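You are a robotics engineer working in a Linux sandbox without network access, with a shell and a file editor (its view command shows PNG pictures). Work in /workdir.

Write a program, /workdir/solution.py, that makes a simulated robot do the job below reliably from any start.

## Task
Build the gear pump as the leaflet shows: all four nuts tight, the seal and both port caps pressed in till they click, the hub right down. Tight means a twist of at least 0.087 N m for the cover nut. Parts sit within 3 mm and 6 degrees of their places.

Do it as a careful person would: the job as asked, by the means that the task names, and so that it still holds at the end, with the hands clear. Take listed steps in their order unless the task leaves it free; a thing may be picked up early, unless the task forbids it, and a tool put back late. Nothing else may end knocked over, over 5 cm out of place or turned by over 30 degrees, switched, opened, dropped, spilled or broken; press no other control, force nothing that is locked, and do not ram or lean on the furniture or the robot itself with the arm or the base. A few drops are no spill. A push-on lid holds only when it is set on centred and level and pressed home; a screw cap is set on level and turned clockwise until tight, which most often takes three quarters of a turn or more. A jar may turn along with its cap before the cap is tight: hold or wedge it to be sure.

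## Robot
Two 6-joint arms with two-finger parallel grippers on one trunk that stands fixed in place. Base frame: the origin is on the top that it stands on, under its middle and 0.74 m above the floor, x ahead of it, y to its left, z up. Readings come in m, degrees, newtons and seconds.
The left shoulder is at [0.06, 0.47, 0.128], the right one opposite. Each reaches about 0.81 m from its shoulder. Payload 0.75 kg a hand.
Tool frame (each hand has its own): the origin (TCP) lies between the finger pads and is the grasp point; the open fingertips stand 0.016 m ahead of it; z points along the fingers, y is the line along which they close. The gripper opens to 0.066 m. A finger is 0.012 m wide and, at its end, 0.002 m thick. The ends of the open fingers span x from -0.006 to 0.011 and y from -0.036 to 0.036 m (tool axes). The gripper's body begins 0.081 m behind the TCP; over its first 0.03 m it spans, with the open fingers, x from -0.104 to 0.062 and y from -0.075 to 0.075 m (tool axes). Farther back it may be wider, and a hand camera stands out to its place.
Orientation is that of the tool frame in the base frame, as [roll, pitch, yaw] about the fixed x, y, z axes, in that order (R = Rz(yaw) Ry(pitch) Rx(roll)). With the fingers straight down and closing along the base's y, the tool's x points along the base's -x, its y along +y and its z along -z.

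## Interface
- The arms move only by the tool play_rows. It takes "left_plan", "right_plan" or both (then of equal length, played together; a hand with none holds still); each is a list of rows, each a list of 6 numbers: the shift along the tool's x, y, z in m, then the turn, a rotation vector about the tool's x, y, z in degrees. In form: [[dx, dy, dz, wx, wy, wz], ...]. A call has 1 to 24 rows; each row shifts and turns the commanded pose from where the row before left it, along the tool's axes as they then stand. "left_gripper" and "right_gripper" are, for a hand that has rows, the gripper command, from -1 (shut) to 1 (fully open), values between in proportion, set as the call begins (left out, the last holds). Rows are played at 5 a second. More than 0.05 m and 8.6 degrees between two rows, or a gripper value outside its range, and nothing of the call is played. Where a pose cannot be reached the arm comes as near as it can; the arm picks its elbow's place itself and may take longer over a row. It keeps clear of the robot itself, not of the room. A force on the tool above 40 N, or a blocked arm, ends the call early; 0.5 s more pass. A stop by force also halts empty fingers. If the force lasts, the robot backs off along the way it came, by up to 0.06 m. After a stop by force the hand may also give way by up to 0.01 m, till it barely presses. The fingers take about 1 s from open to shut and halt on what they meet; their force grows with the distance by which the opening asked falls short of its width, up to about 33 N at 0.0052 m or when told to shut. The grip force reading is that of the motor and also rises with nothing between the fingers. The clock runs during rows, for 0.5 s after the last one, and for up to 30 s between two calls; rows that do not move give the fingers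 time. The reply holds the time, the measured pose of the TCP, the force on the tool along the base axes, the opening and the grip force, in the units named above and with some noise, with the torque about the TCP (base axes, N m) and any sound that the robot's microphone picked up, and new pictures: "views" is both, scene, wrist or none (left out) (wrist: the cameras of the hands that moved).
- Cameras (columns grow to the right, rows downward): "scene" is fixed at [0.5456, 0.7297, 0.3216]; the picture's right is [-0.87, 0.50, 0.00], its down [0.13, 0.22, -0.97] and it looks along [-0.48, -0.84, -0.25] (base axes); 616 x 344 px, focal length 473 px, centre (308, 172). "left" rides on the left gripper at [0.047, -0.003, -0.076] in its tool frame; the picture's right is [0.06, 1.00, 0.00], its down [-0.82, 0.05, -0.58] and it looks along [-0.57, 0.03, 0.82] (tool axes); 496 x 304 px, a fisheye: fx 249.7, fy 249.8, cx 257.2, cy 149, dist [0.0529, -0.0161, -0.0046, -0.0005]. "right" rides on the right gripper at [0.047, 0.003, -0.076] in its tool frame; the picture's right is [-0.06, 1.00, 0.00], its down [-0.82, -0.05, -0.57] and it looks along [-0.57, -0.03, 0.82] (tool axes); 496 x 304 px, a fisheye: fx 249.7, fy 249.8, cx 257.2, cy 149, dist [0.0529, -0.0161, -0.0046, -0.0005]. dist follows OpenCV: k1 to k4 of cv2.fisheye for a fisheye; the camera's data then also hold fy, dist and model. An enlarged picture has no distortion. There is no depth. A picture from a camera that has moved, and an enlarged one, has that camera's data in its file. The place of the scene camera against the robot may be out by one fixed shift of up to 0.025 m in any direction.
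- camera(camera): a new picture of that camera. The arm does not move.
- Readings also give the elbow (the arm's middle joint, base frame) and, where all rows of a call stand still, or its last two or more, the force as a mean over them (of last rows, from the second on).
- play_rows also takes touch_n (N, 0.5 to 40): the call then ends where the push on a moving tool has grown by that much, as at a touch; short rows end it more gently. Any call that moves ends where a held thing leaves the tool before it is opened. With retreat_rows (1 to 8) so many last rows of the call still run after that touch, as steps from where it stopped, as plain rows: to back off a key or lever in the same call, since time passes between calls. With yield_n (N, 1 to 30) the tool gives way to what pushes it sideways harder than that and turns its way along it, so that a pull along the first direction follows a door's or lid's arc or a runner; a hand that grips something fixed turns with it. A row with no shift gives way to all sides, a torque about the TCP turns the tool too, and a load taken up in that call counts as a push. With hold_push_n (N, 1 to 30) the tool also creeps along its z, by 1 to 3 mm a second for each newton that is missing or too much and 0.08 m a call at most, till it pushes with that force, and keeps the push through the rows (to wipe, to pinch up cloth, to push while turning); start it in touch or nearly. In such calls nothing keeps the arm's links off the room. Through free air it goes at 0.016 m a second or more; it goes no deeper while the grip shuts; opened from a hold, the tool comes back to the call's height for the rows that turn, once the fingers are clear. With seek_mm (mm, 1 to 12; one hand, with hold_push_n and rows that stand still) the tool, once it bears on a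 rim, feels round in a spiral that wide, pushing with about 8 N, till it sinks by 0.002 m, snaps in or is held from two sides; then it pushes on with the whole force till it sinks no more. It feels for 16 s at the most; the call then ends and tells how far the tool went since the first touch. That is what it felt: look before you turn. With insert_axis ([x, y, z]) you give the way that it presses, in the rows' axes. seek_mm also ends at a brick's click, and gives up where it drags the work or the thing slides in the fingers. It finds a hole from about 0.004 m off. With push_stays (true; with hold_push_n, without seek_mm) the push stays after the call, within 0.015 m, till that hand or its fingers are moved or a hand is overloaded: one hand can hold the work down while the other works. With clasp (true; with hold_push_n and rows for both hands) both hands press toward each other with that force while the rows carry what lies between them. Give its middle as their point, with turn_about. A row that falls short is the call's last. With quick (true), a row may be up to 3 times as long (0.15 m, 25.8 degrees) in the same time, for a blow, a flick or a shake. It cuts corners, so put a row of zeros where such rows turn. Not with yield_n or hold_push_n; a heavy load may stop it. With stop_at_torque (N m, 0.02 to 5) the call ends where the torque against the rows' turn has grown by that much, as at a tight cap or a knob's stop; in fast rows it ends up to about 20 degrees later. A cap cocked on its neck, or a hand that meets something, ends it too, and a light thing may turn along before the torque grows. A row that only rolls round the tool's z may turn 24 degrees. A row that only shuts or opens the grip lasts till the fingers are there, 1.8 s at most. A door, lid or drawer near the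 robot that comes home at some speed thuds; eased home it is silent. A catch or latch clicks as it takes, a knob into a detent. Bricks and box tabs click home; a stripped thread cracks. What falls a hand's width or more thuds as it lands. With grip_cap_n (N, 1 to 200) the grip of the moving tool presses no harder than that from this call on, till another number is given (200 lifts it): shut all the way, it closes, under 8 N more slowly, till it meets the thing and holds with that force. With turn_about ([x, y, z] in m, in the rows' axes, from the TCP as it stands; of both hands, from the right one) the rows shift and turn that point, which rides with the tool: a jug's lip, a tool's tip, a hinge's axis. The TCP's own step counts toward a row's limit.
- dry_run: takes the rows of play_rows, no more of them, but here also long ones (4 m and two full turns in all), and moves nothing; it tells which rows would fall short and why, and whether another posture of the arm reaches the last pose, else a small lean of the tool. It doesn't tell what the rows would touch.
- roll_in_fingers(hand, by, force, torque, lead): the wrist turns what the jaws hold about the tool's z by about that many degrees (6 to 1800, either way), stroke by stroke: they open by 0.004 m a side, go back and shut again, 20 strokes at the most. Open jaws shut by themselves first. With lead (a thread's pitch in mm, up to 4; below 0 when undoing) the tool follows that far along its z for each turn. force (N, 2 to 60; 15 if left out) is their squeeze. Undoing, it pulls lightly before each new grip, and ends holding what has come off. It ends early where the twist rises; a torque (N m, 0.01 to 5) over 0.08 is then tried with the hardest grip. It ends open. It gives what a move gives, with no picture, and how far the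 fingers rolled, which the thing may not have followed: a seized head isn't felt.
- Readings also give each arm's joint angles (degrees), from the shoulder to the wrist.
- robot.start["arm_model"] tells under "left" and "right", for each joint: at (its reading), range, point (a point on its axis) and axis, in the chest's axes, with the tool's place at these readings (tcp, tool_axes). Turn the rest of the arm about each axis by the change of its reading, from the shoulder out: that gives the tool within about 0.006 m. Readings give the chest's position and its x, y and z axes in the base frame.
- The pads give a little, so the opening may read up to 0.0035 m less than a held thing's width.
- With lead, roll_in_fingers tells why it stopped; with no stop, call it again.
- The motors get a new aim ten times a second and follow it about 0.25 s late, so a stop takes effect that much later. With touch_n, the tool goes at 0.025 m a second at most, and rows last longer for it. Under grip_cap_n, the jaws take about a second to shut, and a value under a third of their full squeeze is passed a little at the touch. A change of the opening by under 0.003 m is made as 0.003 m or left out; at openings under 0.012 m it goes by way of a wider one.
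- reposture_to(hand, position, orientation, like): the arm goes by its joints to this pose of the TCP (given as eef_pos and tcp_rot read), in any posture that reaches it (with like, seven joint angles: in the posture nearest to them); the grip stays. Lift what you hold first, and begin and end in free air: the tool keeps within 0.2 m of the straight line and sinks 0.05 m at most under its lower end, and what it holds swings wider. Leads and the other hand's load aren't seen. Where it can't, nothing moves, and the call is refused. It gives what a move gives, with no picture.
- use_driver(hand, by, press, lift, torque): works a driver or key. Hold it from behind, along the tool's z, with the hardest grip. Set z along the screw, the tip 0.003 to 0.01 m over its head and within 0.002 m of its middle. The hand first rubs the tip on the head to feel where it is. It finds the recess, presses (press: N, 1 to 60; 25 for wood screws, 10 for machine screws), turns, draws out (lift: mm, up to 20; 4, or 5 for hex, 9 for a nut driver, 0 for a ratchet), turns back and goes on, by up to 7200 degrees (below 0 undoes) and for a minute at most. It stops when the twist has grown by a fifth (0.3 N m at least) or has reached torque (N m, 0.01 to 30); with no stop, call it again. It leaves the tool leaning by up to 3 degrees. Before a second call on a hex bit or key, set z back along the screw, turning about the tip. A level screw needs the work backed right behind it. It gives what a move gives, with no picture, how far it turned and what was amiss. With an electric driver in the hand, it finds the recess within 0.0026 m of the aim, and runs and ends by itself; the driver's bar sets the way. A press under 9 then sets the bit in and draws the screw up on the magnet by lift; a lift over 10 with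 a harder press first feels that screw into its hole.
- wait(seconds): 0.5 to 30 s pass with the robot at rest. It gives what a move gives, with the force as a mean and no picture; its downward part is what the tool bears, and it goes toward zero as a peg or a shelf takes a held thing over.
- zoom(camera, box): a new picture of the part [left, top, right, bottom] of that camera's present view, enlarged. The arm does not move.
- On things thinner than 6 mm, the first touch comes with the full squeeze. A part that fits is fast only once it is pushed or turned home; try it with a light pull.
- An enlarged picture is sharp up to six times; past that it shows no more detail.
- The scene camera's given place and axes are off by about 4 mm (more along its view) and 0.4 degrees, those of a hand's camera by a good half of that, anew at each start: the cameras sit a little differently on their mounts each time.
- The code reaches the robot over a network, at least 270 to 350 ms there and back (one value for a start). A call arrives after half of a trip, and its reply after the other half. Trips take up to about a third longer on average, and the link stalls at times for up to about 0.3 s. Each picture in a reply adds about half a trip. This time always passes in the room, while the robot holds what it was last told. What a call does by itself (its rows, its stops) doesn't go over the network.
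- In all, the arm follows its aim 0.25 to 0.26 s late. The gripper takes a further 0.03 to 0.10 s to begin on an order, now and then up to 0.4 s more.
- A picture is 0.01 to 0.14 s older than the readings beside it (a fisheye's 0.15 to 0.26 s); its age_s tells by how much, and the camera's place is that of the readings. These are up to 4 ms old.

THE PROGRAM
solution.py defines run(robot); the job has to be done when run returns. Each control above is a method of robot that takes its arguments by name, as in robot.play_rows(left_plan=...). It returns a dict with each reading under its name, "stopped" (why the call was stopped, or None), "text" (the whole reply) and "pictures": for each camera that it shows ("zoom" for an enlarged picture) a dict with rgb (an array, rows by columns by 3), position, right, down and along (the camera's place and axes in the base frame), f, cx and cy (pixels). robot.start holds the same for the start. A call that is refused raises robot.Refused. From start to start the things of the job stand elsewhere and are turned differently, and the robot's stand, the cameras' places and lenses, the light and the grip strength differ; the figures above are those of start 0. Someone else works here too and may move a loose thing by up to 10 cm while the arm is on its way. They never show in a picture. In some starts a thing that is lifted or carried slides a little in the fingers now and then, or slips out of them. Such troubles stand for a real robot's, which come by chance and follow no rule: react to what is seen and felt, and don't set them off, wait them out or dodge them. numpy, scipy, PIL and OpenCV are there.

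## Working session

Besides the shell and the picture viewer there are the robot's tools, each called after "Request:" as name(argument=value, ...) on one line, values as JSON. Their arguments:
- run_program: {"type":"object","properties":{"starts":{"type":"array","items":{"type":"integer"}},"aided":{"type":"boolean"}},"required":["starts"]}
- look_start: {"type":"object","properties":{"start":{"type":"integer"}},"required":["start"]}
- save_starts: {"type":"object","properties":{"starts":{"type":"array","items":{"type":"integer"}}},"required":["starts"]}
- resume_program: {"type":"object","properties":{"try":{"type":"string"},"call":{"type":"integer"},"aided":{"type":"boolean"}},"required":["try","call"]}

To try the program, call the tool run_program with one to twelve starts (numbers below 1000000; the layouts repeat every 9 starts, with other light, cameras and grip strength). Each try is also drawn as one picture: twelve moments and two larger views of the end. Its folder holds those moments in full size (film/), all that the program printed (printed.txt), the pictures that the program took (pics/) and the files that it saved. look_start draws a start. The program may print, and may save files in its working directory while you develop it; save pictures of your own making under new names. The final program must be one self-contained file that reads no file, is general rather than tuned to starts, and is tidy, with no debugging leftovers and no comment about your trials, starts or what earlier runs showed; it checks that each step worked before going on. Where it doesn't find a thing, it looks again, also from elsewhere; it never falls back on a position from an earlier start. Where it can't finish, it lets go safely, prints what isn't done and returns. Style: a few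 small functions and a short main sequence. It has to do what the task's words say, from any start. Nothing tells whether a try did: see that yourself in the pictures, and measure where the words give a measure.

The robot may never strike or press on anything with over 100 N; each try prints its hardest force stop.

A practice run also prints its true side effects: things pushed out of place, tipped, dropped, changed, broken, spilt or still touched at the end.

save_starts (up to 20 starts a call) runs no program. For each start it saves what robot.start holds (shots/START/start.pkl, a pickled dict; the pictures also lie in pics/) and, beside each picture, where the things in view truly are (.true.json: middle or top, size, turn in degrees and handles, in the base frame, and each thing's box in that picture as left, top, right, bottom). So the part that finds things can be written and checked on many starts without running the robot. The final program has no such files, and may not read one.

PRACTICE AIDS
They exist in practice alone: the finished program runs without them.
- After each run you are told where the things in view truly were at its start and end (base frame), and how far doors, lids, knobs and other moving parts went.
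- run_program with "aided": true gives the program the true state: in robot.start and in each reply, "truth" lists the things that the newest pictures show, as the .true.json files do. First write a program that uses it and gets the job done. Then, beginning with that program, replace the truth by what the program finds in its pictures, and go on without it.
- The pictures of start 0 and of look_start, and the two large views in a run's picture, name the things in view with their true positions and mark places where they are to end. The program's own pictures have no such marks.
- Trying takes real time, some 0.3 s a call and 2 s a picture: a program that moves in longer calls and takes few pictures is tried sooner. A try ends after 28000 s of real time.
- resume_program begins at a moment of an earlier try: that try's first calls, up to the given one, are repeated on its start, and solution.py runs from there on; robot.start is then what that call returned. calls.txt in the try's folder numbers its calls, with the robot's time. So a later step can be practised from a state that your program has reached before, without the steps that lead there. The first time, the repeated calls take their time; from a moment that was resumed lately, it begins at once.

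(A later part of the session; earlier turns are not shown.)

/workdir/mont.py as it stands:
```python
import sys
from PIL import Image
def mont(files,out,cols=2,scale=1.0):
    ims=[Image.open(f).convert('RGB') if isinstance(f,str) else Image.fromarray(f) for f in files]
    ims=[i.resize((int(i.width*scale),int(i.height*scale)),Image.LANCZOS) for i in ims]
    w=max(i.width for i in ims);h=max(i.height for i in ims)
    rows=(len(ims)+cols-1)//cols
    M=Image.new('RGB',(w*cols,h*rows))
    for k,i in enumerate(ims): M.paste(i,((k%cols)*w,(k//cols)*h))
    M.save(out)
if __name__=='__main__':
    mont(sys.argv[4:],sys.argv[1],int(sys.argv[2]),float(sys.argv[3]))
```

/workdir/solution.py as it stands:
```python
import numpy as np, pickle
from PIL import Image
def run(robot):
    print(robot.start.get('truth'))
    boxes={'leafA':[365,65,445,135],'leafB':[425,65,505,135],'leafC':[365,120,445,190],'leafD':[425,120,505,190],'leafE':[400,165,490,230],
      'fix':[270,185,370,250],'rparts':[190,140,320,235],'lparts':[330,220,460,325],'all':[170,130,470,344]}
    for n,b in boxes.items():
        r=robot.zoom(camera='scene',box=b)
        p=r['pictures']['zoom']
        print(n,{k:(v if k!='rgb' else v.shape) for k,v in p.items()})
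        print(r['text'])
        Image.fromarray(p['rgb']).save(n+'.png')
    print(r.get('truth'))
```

View /workdir/pics/a.png

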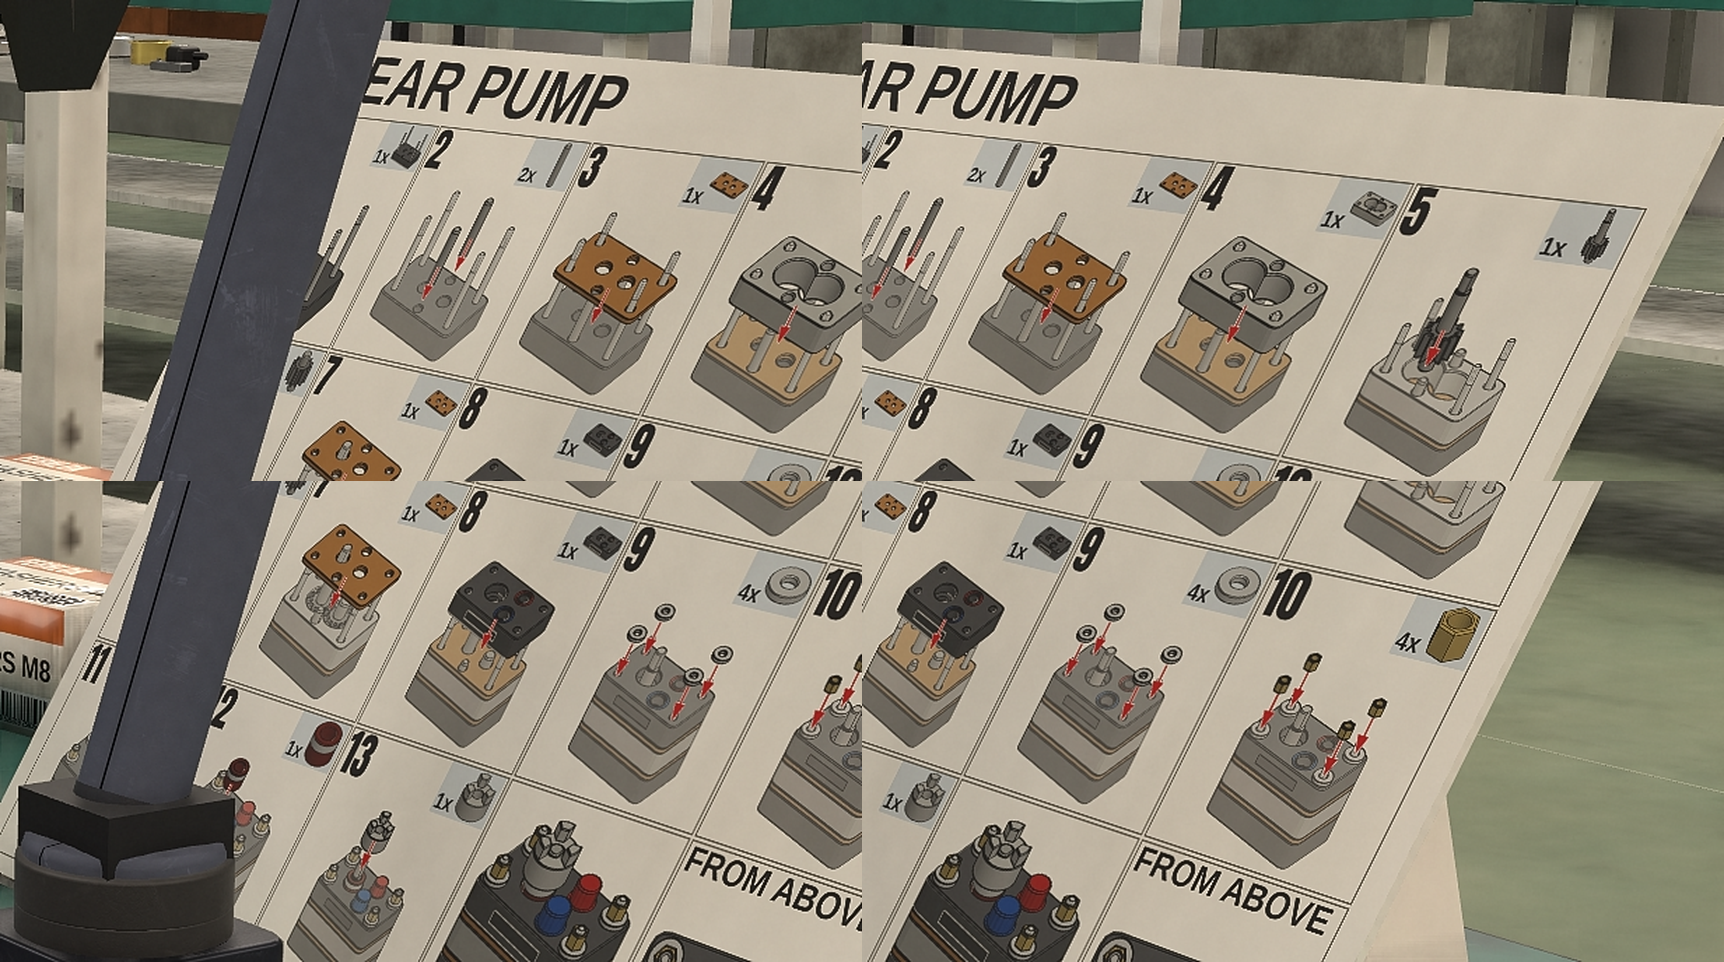

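View /workdir/pics/b.png

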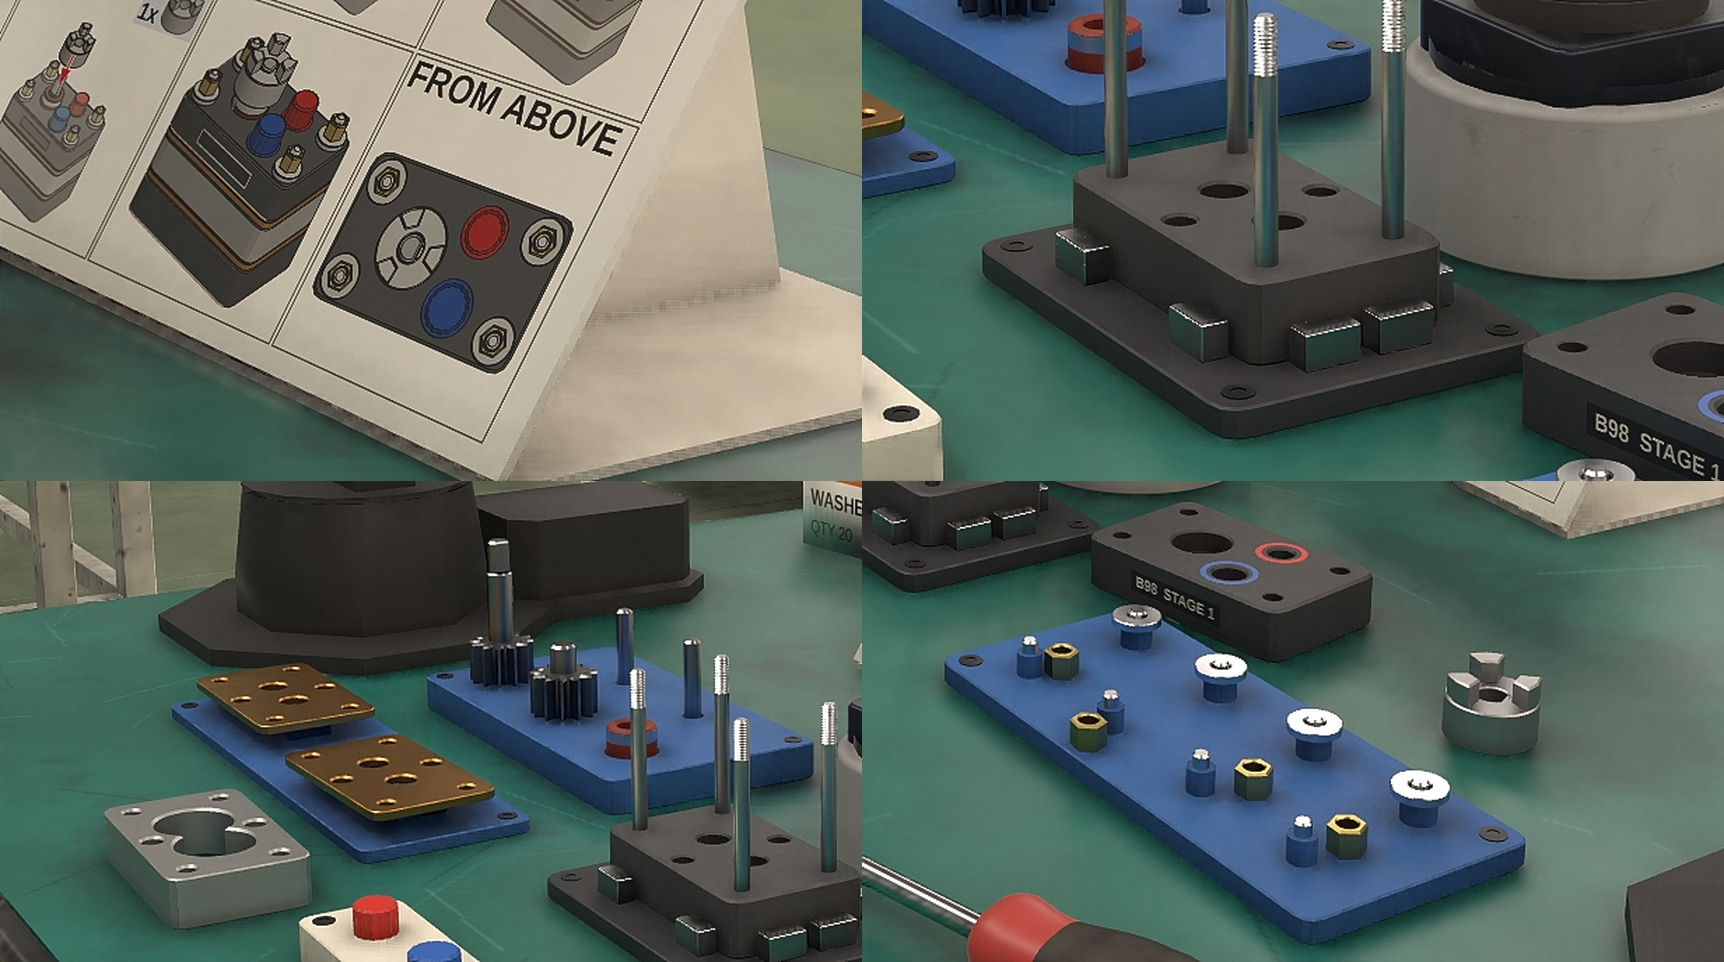

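```bash
cd /workdir; python3 - <<'E'
import json,pickle
import numpy as np
from mont import mont
ims=[]
for s in range(9):
    t=json.load(open(f'shots/{s}/pics/000_scene.true.json'))
    st=pickle.load(open(f'shots/{s}/start.pkl','rb'))
    print(s, st['pictures']['scene']['position'], st['pictures']['scene']['f'], st['left_eef_pos'], st['right_eef_pos'], st['chest position'])
    print('  ', '; '.join(f"{x['name']} {x['centre']} {x['yaw']:.0f}" for x in sorted(t['things'],key=lambda x:x['name'])))
    ims.append(st['pictures']['scene']['rgb'])
mont(ims,'pics/a.png',3,1.0)
E
```

```text
0 [0.5456 0.7297 0.3216] 472.6 [0.2925, 0.342, 0.3186] [0.3946, -0.4699, 0.2022] [-0.0, 0.0, 0.128]
   coupling hub [0.055, 0.271, 0.011] 113; cover nut [0.158, 0.177, 0.013] 84; cover nut [0.18, 0.223, 0.013] 81; cover nut [0.155, 0.273, 0.013] 91; dowel pin [0.02, -0.242, 0.028] 90; dowel pin [0.02, -0.178, 0.028] 90; drive gear [0.069, -0.275, 0.045] 90; front cover [0.063, 0.146, 0.01] 99; gear case [0.265, -0.132, 0.01] 88; idler gear [0.069, -0.21, 0.027] 90; thick washer [0.123, 0.171, 0.018] 90; thick washer [0.123, 0.217, 0.018] 90; thick washer [0.123, 0.263, 0.018] 90; thick washer [0.123, 0.309, 0.018] 90; wear plate [0.17, -0.299, 0.018] 90; wear plate [0.175, -0.166, 0.018] 93
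1 [0.6463 0.7944 0.3979] 472.6 [0.3275, 0.4796, 0.3442] [0.3947, -0.4693, 0.2025] [-0.0001, 0.0, 0.1279]
   coupling hub [0.079, 0.271, 0.011] 116; cover nut [0.139, 0.173, 0.013] 98; cover nut [0.167, 0.217, 0.021] 90; cover nut [0.158, 0.243, 0.013] 88; dowel pin [0.02, -0.242, 0.028] 90; dowel pin [0.02, -0.178, 0.028] 90; drive gear [0.069, -0.275, 0.045] 90; front cover [-0.026, 0.144, 0.01] 88; gear case [0.29, -0.146, 0.01] 102; idler gear [0.069, -0.21, 0.027] 90; thick washer [0.123, 0.171, 0.018] 90; thick washer [0.123, 0.217, 0.018] 90; thick washer [0.123, 0.263, 0.018] 90; thick washer [0.123, 0.309, 0.018] 90; wear plate [0.174, -0.298, 0.018] 89; wear plate [0.169, -0.169, 0.018] 88
2 [0.417  0.0595 1.0888] 472.6 [0.3084, 0.4313, 0.2753] [0.3944, -0.4695, 0.2021] [0.0001, -0.0001, 0.128]
   coupling hub [0.074, 0.294, 0.011] 80; cover nut [0.177, 0.192, 0.013] 92; cover nut [0.157, 0.235, 0.013] 83; cover nut [0.171, 0.281, 0.013] 104; cover nut [0.182, 0.308, 0.013] 89; dowel pin [0.02, -0.242, 0.028] 90; drive gear [0.069, -0.275, 0.045] 90; front cover [-0.014, 0.212, 0.01] 118; gear case [0.267, -0.21, 0.01] 97; idler gear [0.069, -0.21, 0.027] 90; thick washer [0.123, 0.171, 0.018] 90; thick washer [0.123, 0.217, 0.018] 90; thick washer [0.123, 0.263, 0.018] 90; thick washer [0.123, 0.309, 0.018] 90; wear plate [0.17, -0.299, 0.018] 90; wear plate [0.164, -0.168, 0.018] 85
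3 [0.4711 0.7175 0.4266] 472.6 [0.2911, 0.3017, 0.3279] [0.3948, -0.4696, 0.2021] [-0.0001, -0.0001, 0.1278]
   coupling hub [0.081, 0.215, 0.011] 98; cover nut [0.157, 0.167, 0.013] 80; cover nut [0.166, 0.232, 0.013] -20; cover nut [0.171, 0.247, 0.013] -34; dowel pin [0.02, -0.242, 0.028] 90; dowel pin [0.02, -0.178, 0.028] 90; drive gear [0.069, -0.275, 0.045] 90; front cover [-0.039, 0.118, 0.01] 65; gear case [0.248, -0.118, 0.01] 99; idler gear [0.069, -0.21, 0.027] 90; thick washer [0.123, 0.171, 0.018] 90; thick washer [0.123, 0.217, 0.018] 90; thick washer [0.123, 0.263, 0.018] 90; thick washer [0.123, 0.309, 0.018] 90; wear plate [0.17, -0.299, 0.018] 90; wear plate [0.157, -0.184, 0.017] 89
4 [0.5039 0.7683 0.3739] 472.6 [0.3432, 0.3656, 0.2626] [0.3946, -0.4702, 0.2023] [-0.0, -0.0001, 0.128]
   coupling hub [0.033, 0.282, 0.011] 89; cover nut [0.167, 0.171, 0.021] 90; cover nut [0.181, 0.23, 0.013] 84; cover nut [0.175, 0.277, 0.013] 70; cover nut [0.167, 0.309, 0.021] 90; dowel pin [0.02, -0.242, 0.028] 90; dowel pin [0.02, -0.178, 0.028] 90; front cover [0.002, 0.153, 0.01] 67; gear case [0.269, -0.094, 0.01] 111; idler gear [0.069, -0.21, 0.027] 90; thick washer [0.123, 0.171, 0.018] 90; thick washer [0.123, 0.217, 0.018] 90; thick washer [0.123, 0.263, 0.018] 90; thick washer [0.123, 0.309, 0.018] 90; wear plate [0.169, -0.305, 0.018] 87; wear plate [0.17, -0.171, 0.018] 90
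5 [0.6483 0.678  0.3394] 472.6 [0.2955, 0.3314, 0.3334] [0.3947, -0.47, 0.2022] [0.0, 0.0001, 0.1281]
   coupling hub [0.001, 0.334, 0.011] 100; cover nut [0.158, 0.178, 0.013] 104; cover nut [0.172, 0.23, 0.013] 78; cover nut [0.158, 0.259, 0.013] 84; dowel pin [0.02, -0.242, 0.028] 90; dowel pin [0.02, -0.178, 0.028] 90; drive gear [0.069, -0.275, 0.045] 90; front cover [0.012, 0.148, 0.01] 69; gear case [0.274, -0.197, 0.01] 96; idler gear [0.069, -0.21, 0.027] 90; thick washer [0.123, 0.171, 0.018] 90; thick washer [0.123, 0.217, 0.018] 90; thick washer [0.123, 0.263, 0.018] 90; thick washer [0.123, 0.309, 0.018] 90; wear plate [0.17, -0.299, 0.018] 90; wear plate [0.179, -0.17, 0.018] 92
6 [0.5551 0.4433 0.8806] 463.8 [0.369, 0.4123, 0.3063] [0.3948, -0.47, 0.2024] [-0.0001, 0.0, 0.1281]
   cover nut [0.167, 0.171, 0.021] 90; cover nut [0.16, 0.231, 0.013] 98; cover nut [0.181, 0.283, 0.013] 95; cover nut [0.153, 0.295, 0.013] 90; dowel pin [0.02, -0.242, 0.028] 90; dowel pin [0.02, -0.178, 0.028] 90; drive gear [0.069, -0.275, 0.045] 90; front cover [0.057, 0.164, 0.01] 92; gear case [0.297, -0.101, 0.01] 95; idler gear [0.069, -0.21, 0.027] 90; thick washer [0.123, 0.171, 0.018] 90; thick washer [0.123, 0.217, 0.018] 90; thick washer [0.123, 0.263, 0.018] 90; thick washer [0.123, 0.309, 0.018] 90; wear plate [0.176, -0.303, 0.018] 96; wear plate [0.17, -0.171, 0.018] 90
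7 [0.8448 0.5541 0.5214] 472.6 [0.3432, 0.4661, 0.2475] [0.3946, -0.4702, 0.202] [0.0, -0.0, 0.128]
   coupling hub [0.074, 0.269, 0.011] 90; cover nut [0.175, 0.184, 0.013] 105; cover nut [0.154, 0.213, 0.013] 88; cover nut [0.178, 0.241, 0.013] 91; dowel pin [0.02, -0.242, 0.028] 90; dowel pin [0.02, -0.178, 0.028] 90; drive gear [0.069, -0.275, 0.045] 90; front cover [-0.006, 0.215, 0.01] 106; gear case [0.257, -0.138, 0.01] 75; idler gear [0.069, -0.21, 0.027] 90; thick washer [0.123, 0.171, 0.018] 90; thick washer [0.123, 0.217, 0.018] 90; thick washer [0.123, 0.263, 0.018] 90; thick washer [0.123, 0.309, 0.018] 90; wear plate [0.162, -0.295, 0.018] 92; wear plate [0.17, -0.171, 0.018] 90
8 [0.6003 0.3123 0.8936] 472.6 [0.3567, 0.3705, 0.2914] [0.395, -0.4704, 0.2024] [-0.0001, -0.0001, 0.1281]
   coupling hub [0.066, 0.318, 0.011] 60; cover nut [0.167, 0.171, 0.021] 90; cover nut [0.169, 0.233, 0.013] 88; cover nut [0.172, 0.277, 0.013] 92; dowel pin [0.02, -0.242, 0.028] 90; dowel pin [0.02, -0.178, 0.028] 90; drive gear [0.069, -0.275, 0.045] 90; front cover [0.014, 0.181, 0.01] 92; gear case [0.26, -0.227, 0.01] 63; idler gear [0.069, -0.21, 0.027] 90; thick washer [0.123, 0.171, 0.018] 90; thick washer [0.123, 0.217, 0.018] 90; thick washer [0.123, 0.263, 0.018] 90; thick washer [0.123, 0.309, 0.018] 90; wear plate [0.17, -0.299, 0.018] 90; wear plate [0.167, -0.169, 0.018] 92
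```

View /workdir/pics/a.png

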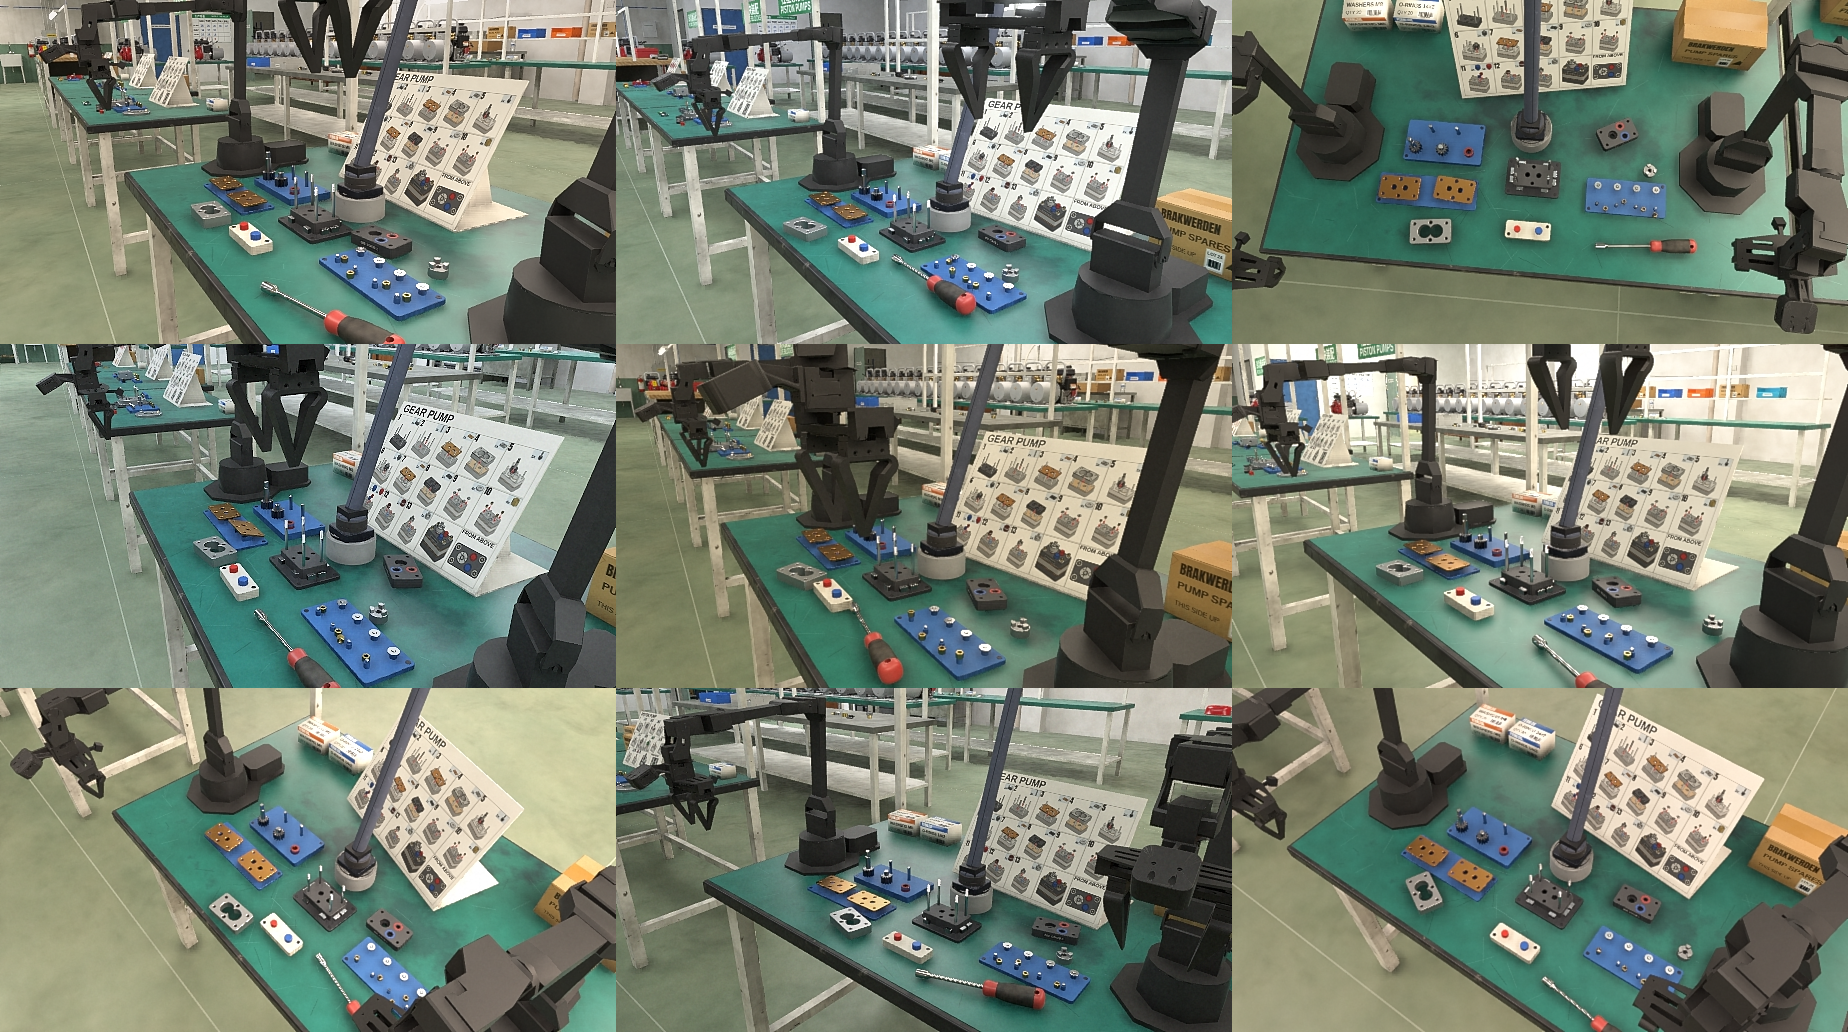

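```bash
mkdir -p /workdir/dev; cd /workdir; cat > dev/base0.py <<'E'
import numpy as np, pickle, time
from scipy.spatial.transform import Rotation as Rot
LOG=[]
def pose_of(r,h):
    T=np.eye(4);T[:3,:3]=Rot.from_euler('xyz',r[h+'_tcp_rot'],degrees=True).as_matrix();T[:3,3]=r[h+'_eef_pos'];return T
def down(p,az,tilt=0):
    a=np.radians(az);x=np.array([np.cos(a),np.sin(a),0]);z=np.array([0,0,-1.]);y=np.cross(z,x)
    T=np.eye(4);T[:3,:3]=np.c_[x,y,z]@Rot.from_euler('y',tilt,degrees=True).as_matrix();T[:3,3]=p;return T
def rows_between(A,B,step=0.03,turn=7.0,n=None):
    w=Rot.from_matrix(A[:3,:3].T@B[:3,:3]).as_rotvec();d=B[:3,3]-A[:3,3]
    n=n or max(1,int(np.ceil(max(np.linalg.norm(d)/step,np.degrees(np.linalg.norm(w))/turn))))
    return [list((A[:3,:3]@Rot.from_rotvec(w*i/n).as_matrix()).T@d/n)+list(np.degrees(w)/n) for i in range(n)]
class Arm:
    def __init__(s,robot,h):
        s.robot=robot;s.h=h;s.r=robot.start;s.cmd=pose_of(s.r,h)
    def play(s,rows,grip=None,tag='',**kw):
        if grip is not None: kw[s.h+'_gripper']=grip
        rows=[[float(v) for v in r] for r in rows]
        s.r=s.robot.play_rows(**{s.h+'_plan':rows},**kw)
        for r in rows:
            D=np.eye(4);D[:3,:3]=Rot.from_rotvec(r[3:],degrees=True).as_matrix();D[:3,3]=r[:3];s.cmd=s.cmd@D
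        LOG.append(dict(s.r,hand=s.h,cmd=s.cmd.copy(),tag=tag));return s.r
    def go(s,T,settle=2,**kw):
        rows=rows_between(s.cmd,T)+[[0]*6]*settle
        while len(rows)>24:
            s.play(rows[:20]);rows=rows[20:]
        r=s.play(rows,**kw);s.show();return r
    def show(s):
        P=pose_of(s.r,s.h)
        print(s.h,'t',s.r['clock'],'cmd',np.round(s.cmd[:3,3]*1e3,1),'err',np.round((P[:3,3]-s.cmd[:3,3])*1e3,1),np.round(Rot.from_matrix(P[:3,:3]@s.cmd[:3,:3].T).as_rotvec(degrees=True),1),'F',s.r[s.h+'_force'],'q',s.r[s.h+'_joint angles'],'w',s.r[s.h+'_gripper_width'],s.r['stopped'] or '')
    def zoom(s,box,tag=''):
        r=s.robot.zoom(camera=s.h,box=box);LOG.append(dict(s.r,pictures=r['pictures'],hand=s.h,cmd=s.cmd.copy(),tag=tag,box=box));return r['pictures']['zoom']
def dump():
    pickle.dump(LOG,open('log.pkl','wb'))
E
cat > dev/t1.py <<'E'
def run(robot):
    LOG.append(robot.start)
    R=Arm(robot,'right');L=Arm(robot,'left')
    try:
        r=R.play([[0]*6]*3);R.show();print(r['text']);print([k for k in r])
        R.go(down([0.25,-0.25,0.20],-130),views='wrist')
        R.go(down([0.25,-0.22,0.12],-90),views='wrist',tag='case')
        R.go(down([0.15,-0.27,0.14],-90),views='wrist')
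        R.go(down([0.06,-0.24,0.14],-90),views='wrist')
        R.go(down([0.12,-0.04,0.15],-90),views='wrist',tag='fix')
        R.zoom([124,0,372,152]);R.zoom([0,0,496,304])
        R.go(down([0.12,0.0,0.13],-90,15),views='both',tag='fix')
        R.zoom([124,0,372,152])
        R.go(down([0.27,-0.02,0.1],-90),views='wrist',tag='caps')
        R.go(down([0.25,-0.3,0.20],-130))
        L.go(down([0.15,0.27,0.14],90),views='wrist')
        L.go(down([0.05,0.22,0.14],90),views='wrist')
        L.go(down([0.12,0.04,0.15],90),views='wrist',tag='fix')
        L.zoom([124,0,372,152])
        L.go(down([0.12,0.04,0.15],90),views='wrist',tag='fix',grip=-1,settle=8)
    finally:
        dump()
E
cat dev/base0.py dev/t1.py > solution.py
```

```text
(no output)
```

Request:
run_program(starts=[0])

```text
start 0: the program ran to its end; ended at 37 s after 17 calls; force stops 0; side effects: none; picture: runs/004_start0/film.png
truly, at the start (base frame, m): drive gear middle [0.069, -0.275, 0.045], turned 90.0 degrees; idler gear middle [0.069, -0.21, 0.027], turned 90.0 degrees; dowel pin middle [0.02, -0.242, 0.028], turned 90.0 degrees; wear plate middle [0.17, -0.299, 0.018], turned 90.0 degrees; dowel pin middle [0.02, -0.178, 0.028], turned 90.0 degrees; wear plate middle [0.175, -0.166, 0.018], turned 93.0 degrees; thick washer middle [0.123, 0.171, 0.018], turned 90.0 degrees; thick washer middle [0.123, 0.217, 0.018], turned 90.0 degrees; thick washer middle [0.123, 0.263, 0.018], turned 90.0 degrees; thick washer middle [0.123, 0.309, 0.018], turned 90.0 degrees; gear case middle [0.265, -0.132, 0.01], turned 88.0 degrees; front cover middle [0.063, 0.146, 0.01], turned 99.0 degrees; coupling hub middle [0.055, 0.271, 0.011], turned 113.0 degrees; cover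 nut middle [0.158, 0.177, 0.013], turned 84.0 degrees; cover nut middle [0.18, 0.223, 0.013], turned 81.0 degrees; cover nut middle [0.155, 0.273, 0.013], turned 91.0 degrees
truly, at the end (base frame, m): drive gear middle [0.069, -0.275, 0.045], turned 90.0 degrees; idler gear middle [0.069, -0.21, 0.027], turned 90.0 degrees; dowel pin middle [0.02, -0.242, 0.028], turned 90.0 degrees; wear plate middle [0.17, -0.299, 0.018], turned 90.0 degrees; dowel pin middle [0.02, -0.178, 0.028], turned 90.0 degrees; wear plate middle [0.175, -0.166, 0.018], turned 93.0 degrees; thick washer middle [0.123, 0.171, 0.018], turned 90.0 degrees; thick washer middle [0.123, 0.217, 0.018], turned 90.0 degrees; thick washer middle [0.123, 0.263, 0.018], turned 90.0 degrees; thick washer middle [0.123, 0.309, 0.018], turned 90.0 degrees; gear case middle [0.265, -0.132, 0.01], turned 88.0 degrees; front cover middle [0.063, 0.146, 0.01], turned 99.0 degrees; coupling hub middle [0.055, 0.271, 0.011], turned 113.0 degrees; cover nut middle [0.158, 0.177, 0.013], turned 84.0 degrees; cover nut middle [0.18, 0.223, 0.013], turned 81.0 degrees; cover nut middle [0.155, 0.273, 0.013], turned 91.0 degrees
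right_grasp_force: 0.2
right_joint angles: [0.1, -3.7, 0.0, 99.3, -0.2, 85.6, -0.3]
right_elbow: [0.1, -0.4701, 0.431]
right joints allow a turn about the tool's z of: [170.0, -170.0]
chest position: [-0.0, 0.0, 0.128]
chest axes: [[1.0, 0.0, 0.0], [0.0, 1.0, 0.0], [0.0, 0.0, 1.0]]
['stopped', 'text', 'clock', 'left_eef_pos', 'left_tcp_rot', 'left_force', 'left_mean force', 'left_wrist_torque', 'left_gripper_width', 'left_grasp_force', 'left_joint angles', 'left_elbow', 'right_eef_pos', 'right_tcp_rot', 'right_force', 'right_mean force', 'right_wrist_torque', 'right_gripper_width', 'right_grasp_force', 'right_joint angles', 'right_elbow', "right joints allow a turn about the tool's z of", 'chest position', 'chest axes', 'pictures']
right t 4.3 cmd [ 250. -250.  200.] err [ 0.3 -2.6 -3. ] [-0.9 -0.4 -0.2] F [-1.6, -2.4, -1.4] q [49.4, -12.6, 0.0, 109.7, -0.9, 83.3, -0.4] w 0.066 
right t 6.9 cmd [ 250. -220.  120.] err [ 4.2 -1.2  1.9] [-0.2 -0.8 -0.5] F [0.7, 0.1, 2.3] q [52.5, -4.6, 0.0, 116.1, -0.9, 68.1, -36.7] w 0.066 
right t 9.1 cmd [ 150. -270.  140.] err [ 3.5  0.3 -1.4] [-0.5 -0.7  0. ] F [3.7, 4.2, 0.2] q [65.7, -23.5, 0.0, 130.6, -0.9, 73.1, -24.1] w 0.066 
right t 11.4 cmd [  60. -240.  140.] err [ 3.6 -4.8 -5.4] [-0.9 -1.   0. ] F [0.5, -4.2, -1.7] q [90.0, -21.8, 0.0, 130.1, -1.0, 72.7, 0.2] w 0.066 
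right t 14.2 cmd [120. -40. 150.] err [-1.  -3.2 -7.4] [-1.1 -0.9  0. ] F [-1.3, -7.3, -1.5] q [82.6, 16.0, 0.0, 85.1, -1.0, 79.9, -7.3] w 0.066 
right t 17.1 cmd [120.   0. 130.] err [ 4.1 -2.5 -7. ] [-1.1 -0.8  0.2] F [-0.4, -10.5, -1.7] q [83.3, 36.7, 0.0, 56.7, -2.7, 102.5, -7.1] w 0.066 
right t 20.3 cmd [270. -20. 100.] err [  2.7  -0.6 -13. ] [-2.  -0.4 -0.3] F [4.2, 9.9, -1.1] q [65.1, 32.1, 0.0, 70.2, -1.2, 79.5, -24.3] w 0.066 
right t 23.7 cmd [ 250. -300.  200.] err [ 1.8  2.  -2.2] [-0.7 -0.4  0.4] F [3.7, 3.5, 1.5] q [42.5, -18.6, 0.0, 115.1, -0.8, 83.8, -7.9] w 0.066 
left t 27.5 cmd [150. 270. 140.] err [ 2.8 -0.1  0.3] [ 0.  -0.6  0.6] F [0.3, 0.7, 1.5] q [65.6, -24.0, 0.0, 130.7, -0.5, 73.1, -23.7] w 0.066 
left t 29.7 cmd [ 50. 220. 140.] err [ 4.   3.4 -4.3] [ 0.9 -0.7 -0. ] F [0.3, 3.8, -2.2] q [91.9, -17.6, 0.0, 126.4, -0.7, 72.2, 2.1] w 0.066 
left t 32.5 cmd [120.  40. 150.] err [-0.5  2.3 -4.3] [ 1.  -0.5 -0. ] F [-1.0, 7.7, -2.3] q [82.4, 16.0, 0.0, 84.5, -0.7, 80.5, -7.5] w 0.066 
left t 36.7 cmd [120.  40. 150.] err [ 0.5  1.9 -4.1] [ 0.9 -0.8 -0. ] F [0.3, 3.1, -0.2] q [82.4, 16.1, 0.0, 84.3, -0.9, 80.4, -7.5] w 0.0
```

```bash
cd /workdir/runs/004_start0; head -30 printed.txt; ls pics | grep png; python3 ../../mont.py /workdir/pics/a.png 3 1.25 pics/00[2-9]_right.png pics/01*_right.png pics/01*_left.png;  python3 ../../mont.py /workdir/pics/b.png 2 1.7 pics/*zoom.png
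```

```text
right t 1.3 cmd [ 394.6 -469.9  202.2] err [ 0.  -0.1  0. ] [-0.1 -0.   0. ] F [1.0, 0.0, 0.6] q [0.1, -3.7, 0.0, 99.3, -0.2, 85.6, -0.3] w 0.066 
clock: 1.3
left_eef_pos: [0.2928, 0.3418, 0.3185]
left_tcp_rot: [179.5, -0.8, 179.9]
left_force: [0.9, -0.4, 0.7]
left_mean force: [0.8, -0.22, 1.16]
left_wrist_torque: [0.01, 0.04, 0.04]
left_gripper_width: 0.066
left_grasp_force: 0.1
left_joint angles: [28.9, -14.7, 0.0, 88.3, -0.1, 107.4, 28.8]
left_elbow: [0.044, 0.479, 0.4332]
right_eef_pos: [0.3946, -0.47, 0.2022]
right_tcp_rot: [-179.8, -1.1, -179.6]
right_force: [1.0, 0.0, 0.6]
right_mean force: [0.63, -0.1, 0.5]
right_wrist_torque: [0.04, 0.01, 0.04]
right_gripper_width: 0.066
right_grasp_force: 0.2
right_joint angles: [0.1, -3.7, 0.0, 99.3, -0.2, 85.6, -0.3]
right_elbow: [0.1, -0.4701, 0.431]
right joints allow a turn about the tool's z of: [170.0, -170.0]
chest position: [-0.0, 0.0, 0.128]
chest axes: [[1.0, 0.0, 0.0], [0.0, 1.0, 0.0], [0.0, 0.0, 1.0]]
['stopped', 'text', 'clock', 'left_eef_pos', 'left_tcp_rot', 'left_force', 'left_mean force', 'left_wrist_torque', 'left_gripper_width', 'left_grasp_force', 'left_joint angles', 'left_elbow', 'right_eef_pos', 'right_tcp_rot', 'right_force', 'right_mean force', 'right_wrist_torque', 'right_gripper_width', 'right_grasp_force', 'right_joint angles', 'right_elbow', "right joints allow a turn about the tool's z of", 'chest position', 'chest axes', 'pictures']
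right t 4.3 cmd [ 250. -250.  200.] err [ 0.3 -2.6 -3. ] [-0.9 -0.4 -0.2] F [-1.6, -2.4, -1.4] q [49.4, -12.6, 0.0, 109.7, -0.9, 83.3, -0.4] w 0.066 
right t 6.9 cmd [ 250. -220.  120.] err [ 4.2 -1.2  1.9] [-0.2 -0.8 -0.5] F [0.7, 0.1, 2.3] q [52.5, -4.6, 0.0, 116.1, -0.9, 68.1, -36.7] w 0.066 
right t 9.1 cmd [ 150. -270.  140.] err [ 3.5  0.3 -1.4] [-0.5 -0.7  0. ] F [3.7, 4.2, 0.2] q [65.7, -23.5, 0.0, 130.6, -0.9, 73.1, -24.1] w 0.066 
right t 11.4 cmd [  60. -240.  140.] err [ 3.6 -4.8 -5.4] [-0.9 -1.   0. ] F [0.5, -4.2, -1.7] q [90.0, -21.8, 0.0, 130.1, -1.0, 72.7, 0.2] w 0.066 
right t 14.2 cmd [120. -40. 150.] err [-1.  -3.2 -7.4] [-1.1 -0.9  0. ] F [-1.3, -7.3, -1.5] q [82.6, 16.0, 0.0, 85.1, -1.0, 79.9, -7.3] w 0.066 
right t 17.1 cmd [120.   0. 130.] err [ 4.1 -2.5 -7. ] [-1.1 -0.8  0.2] F [-0.4, -10.5, -1.7] q [83.3, 36.7, 0.0, 56.7, -2.7, 102.5, -7.1] w 0.066 
000_left.png
000_right.png
000_scene.png
002_right.png
003_right.png
005_right.png
006_right.png
007_right.png
009_zoom.png
010_zoom.png
011_right.png
011_scene.png
012_zoom.png
013_right.png
016_left.png
017_left.png
019_left.png
020_zoom.png
021_left.png
```

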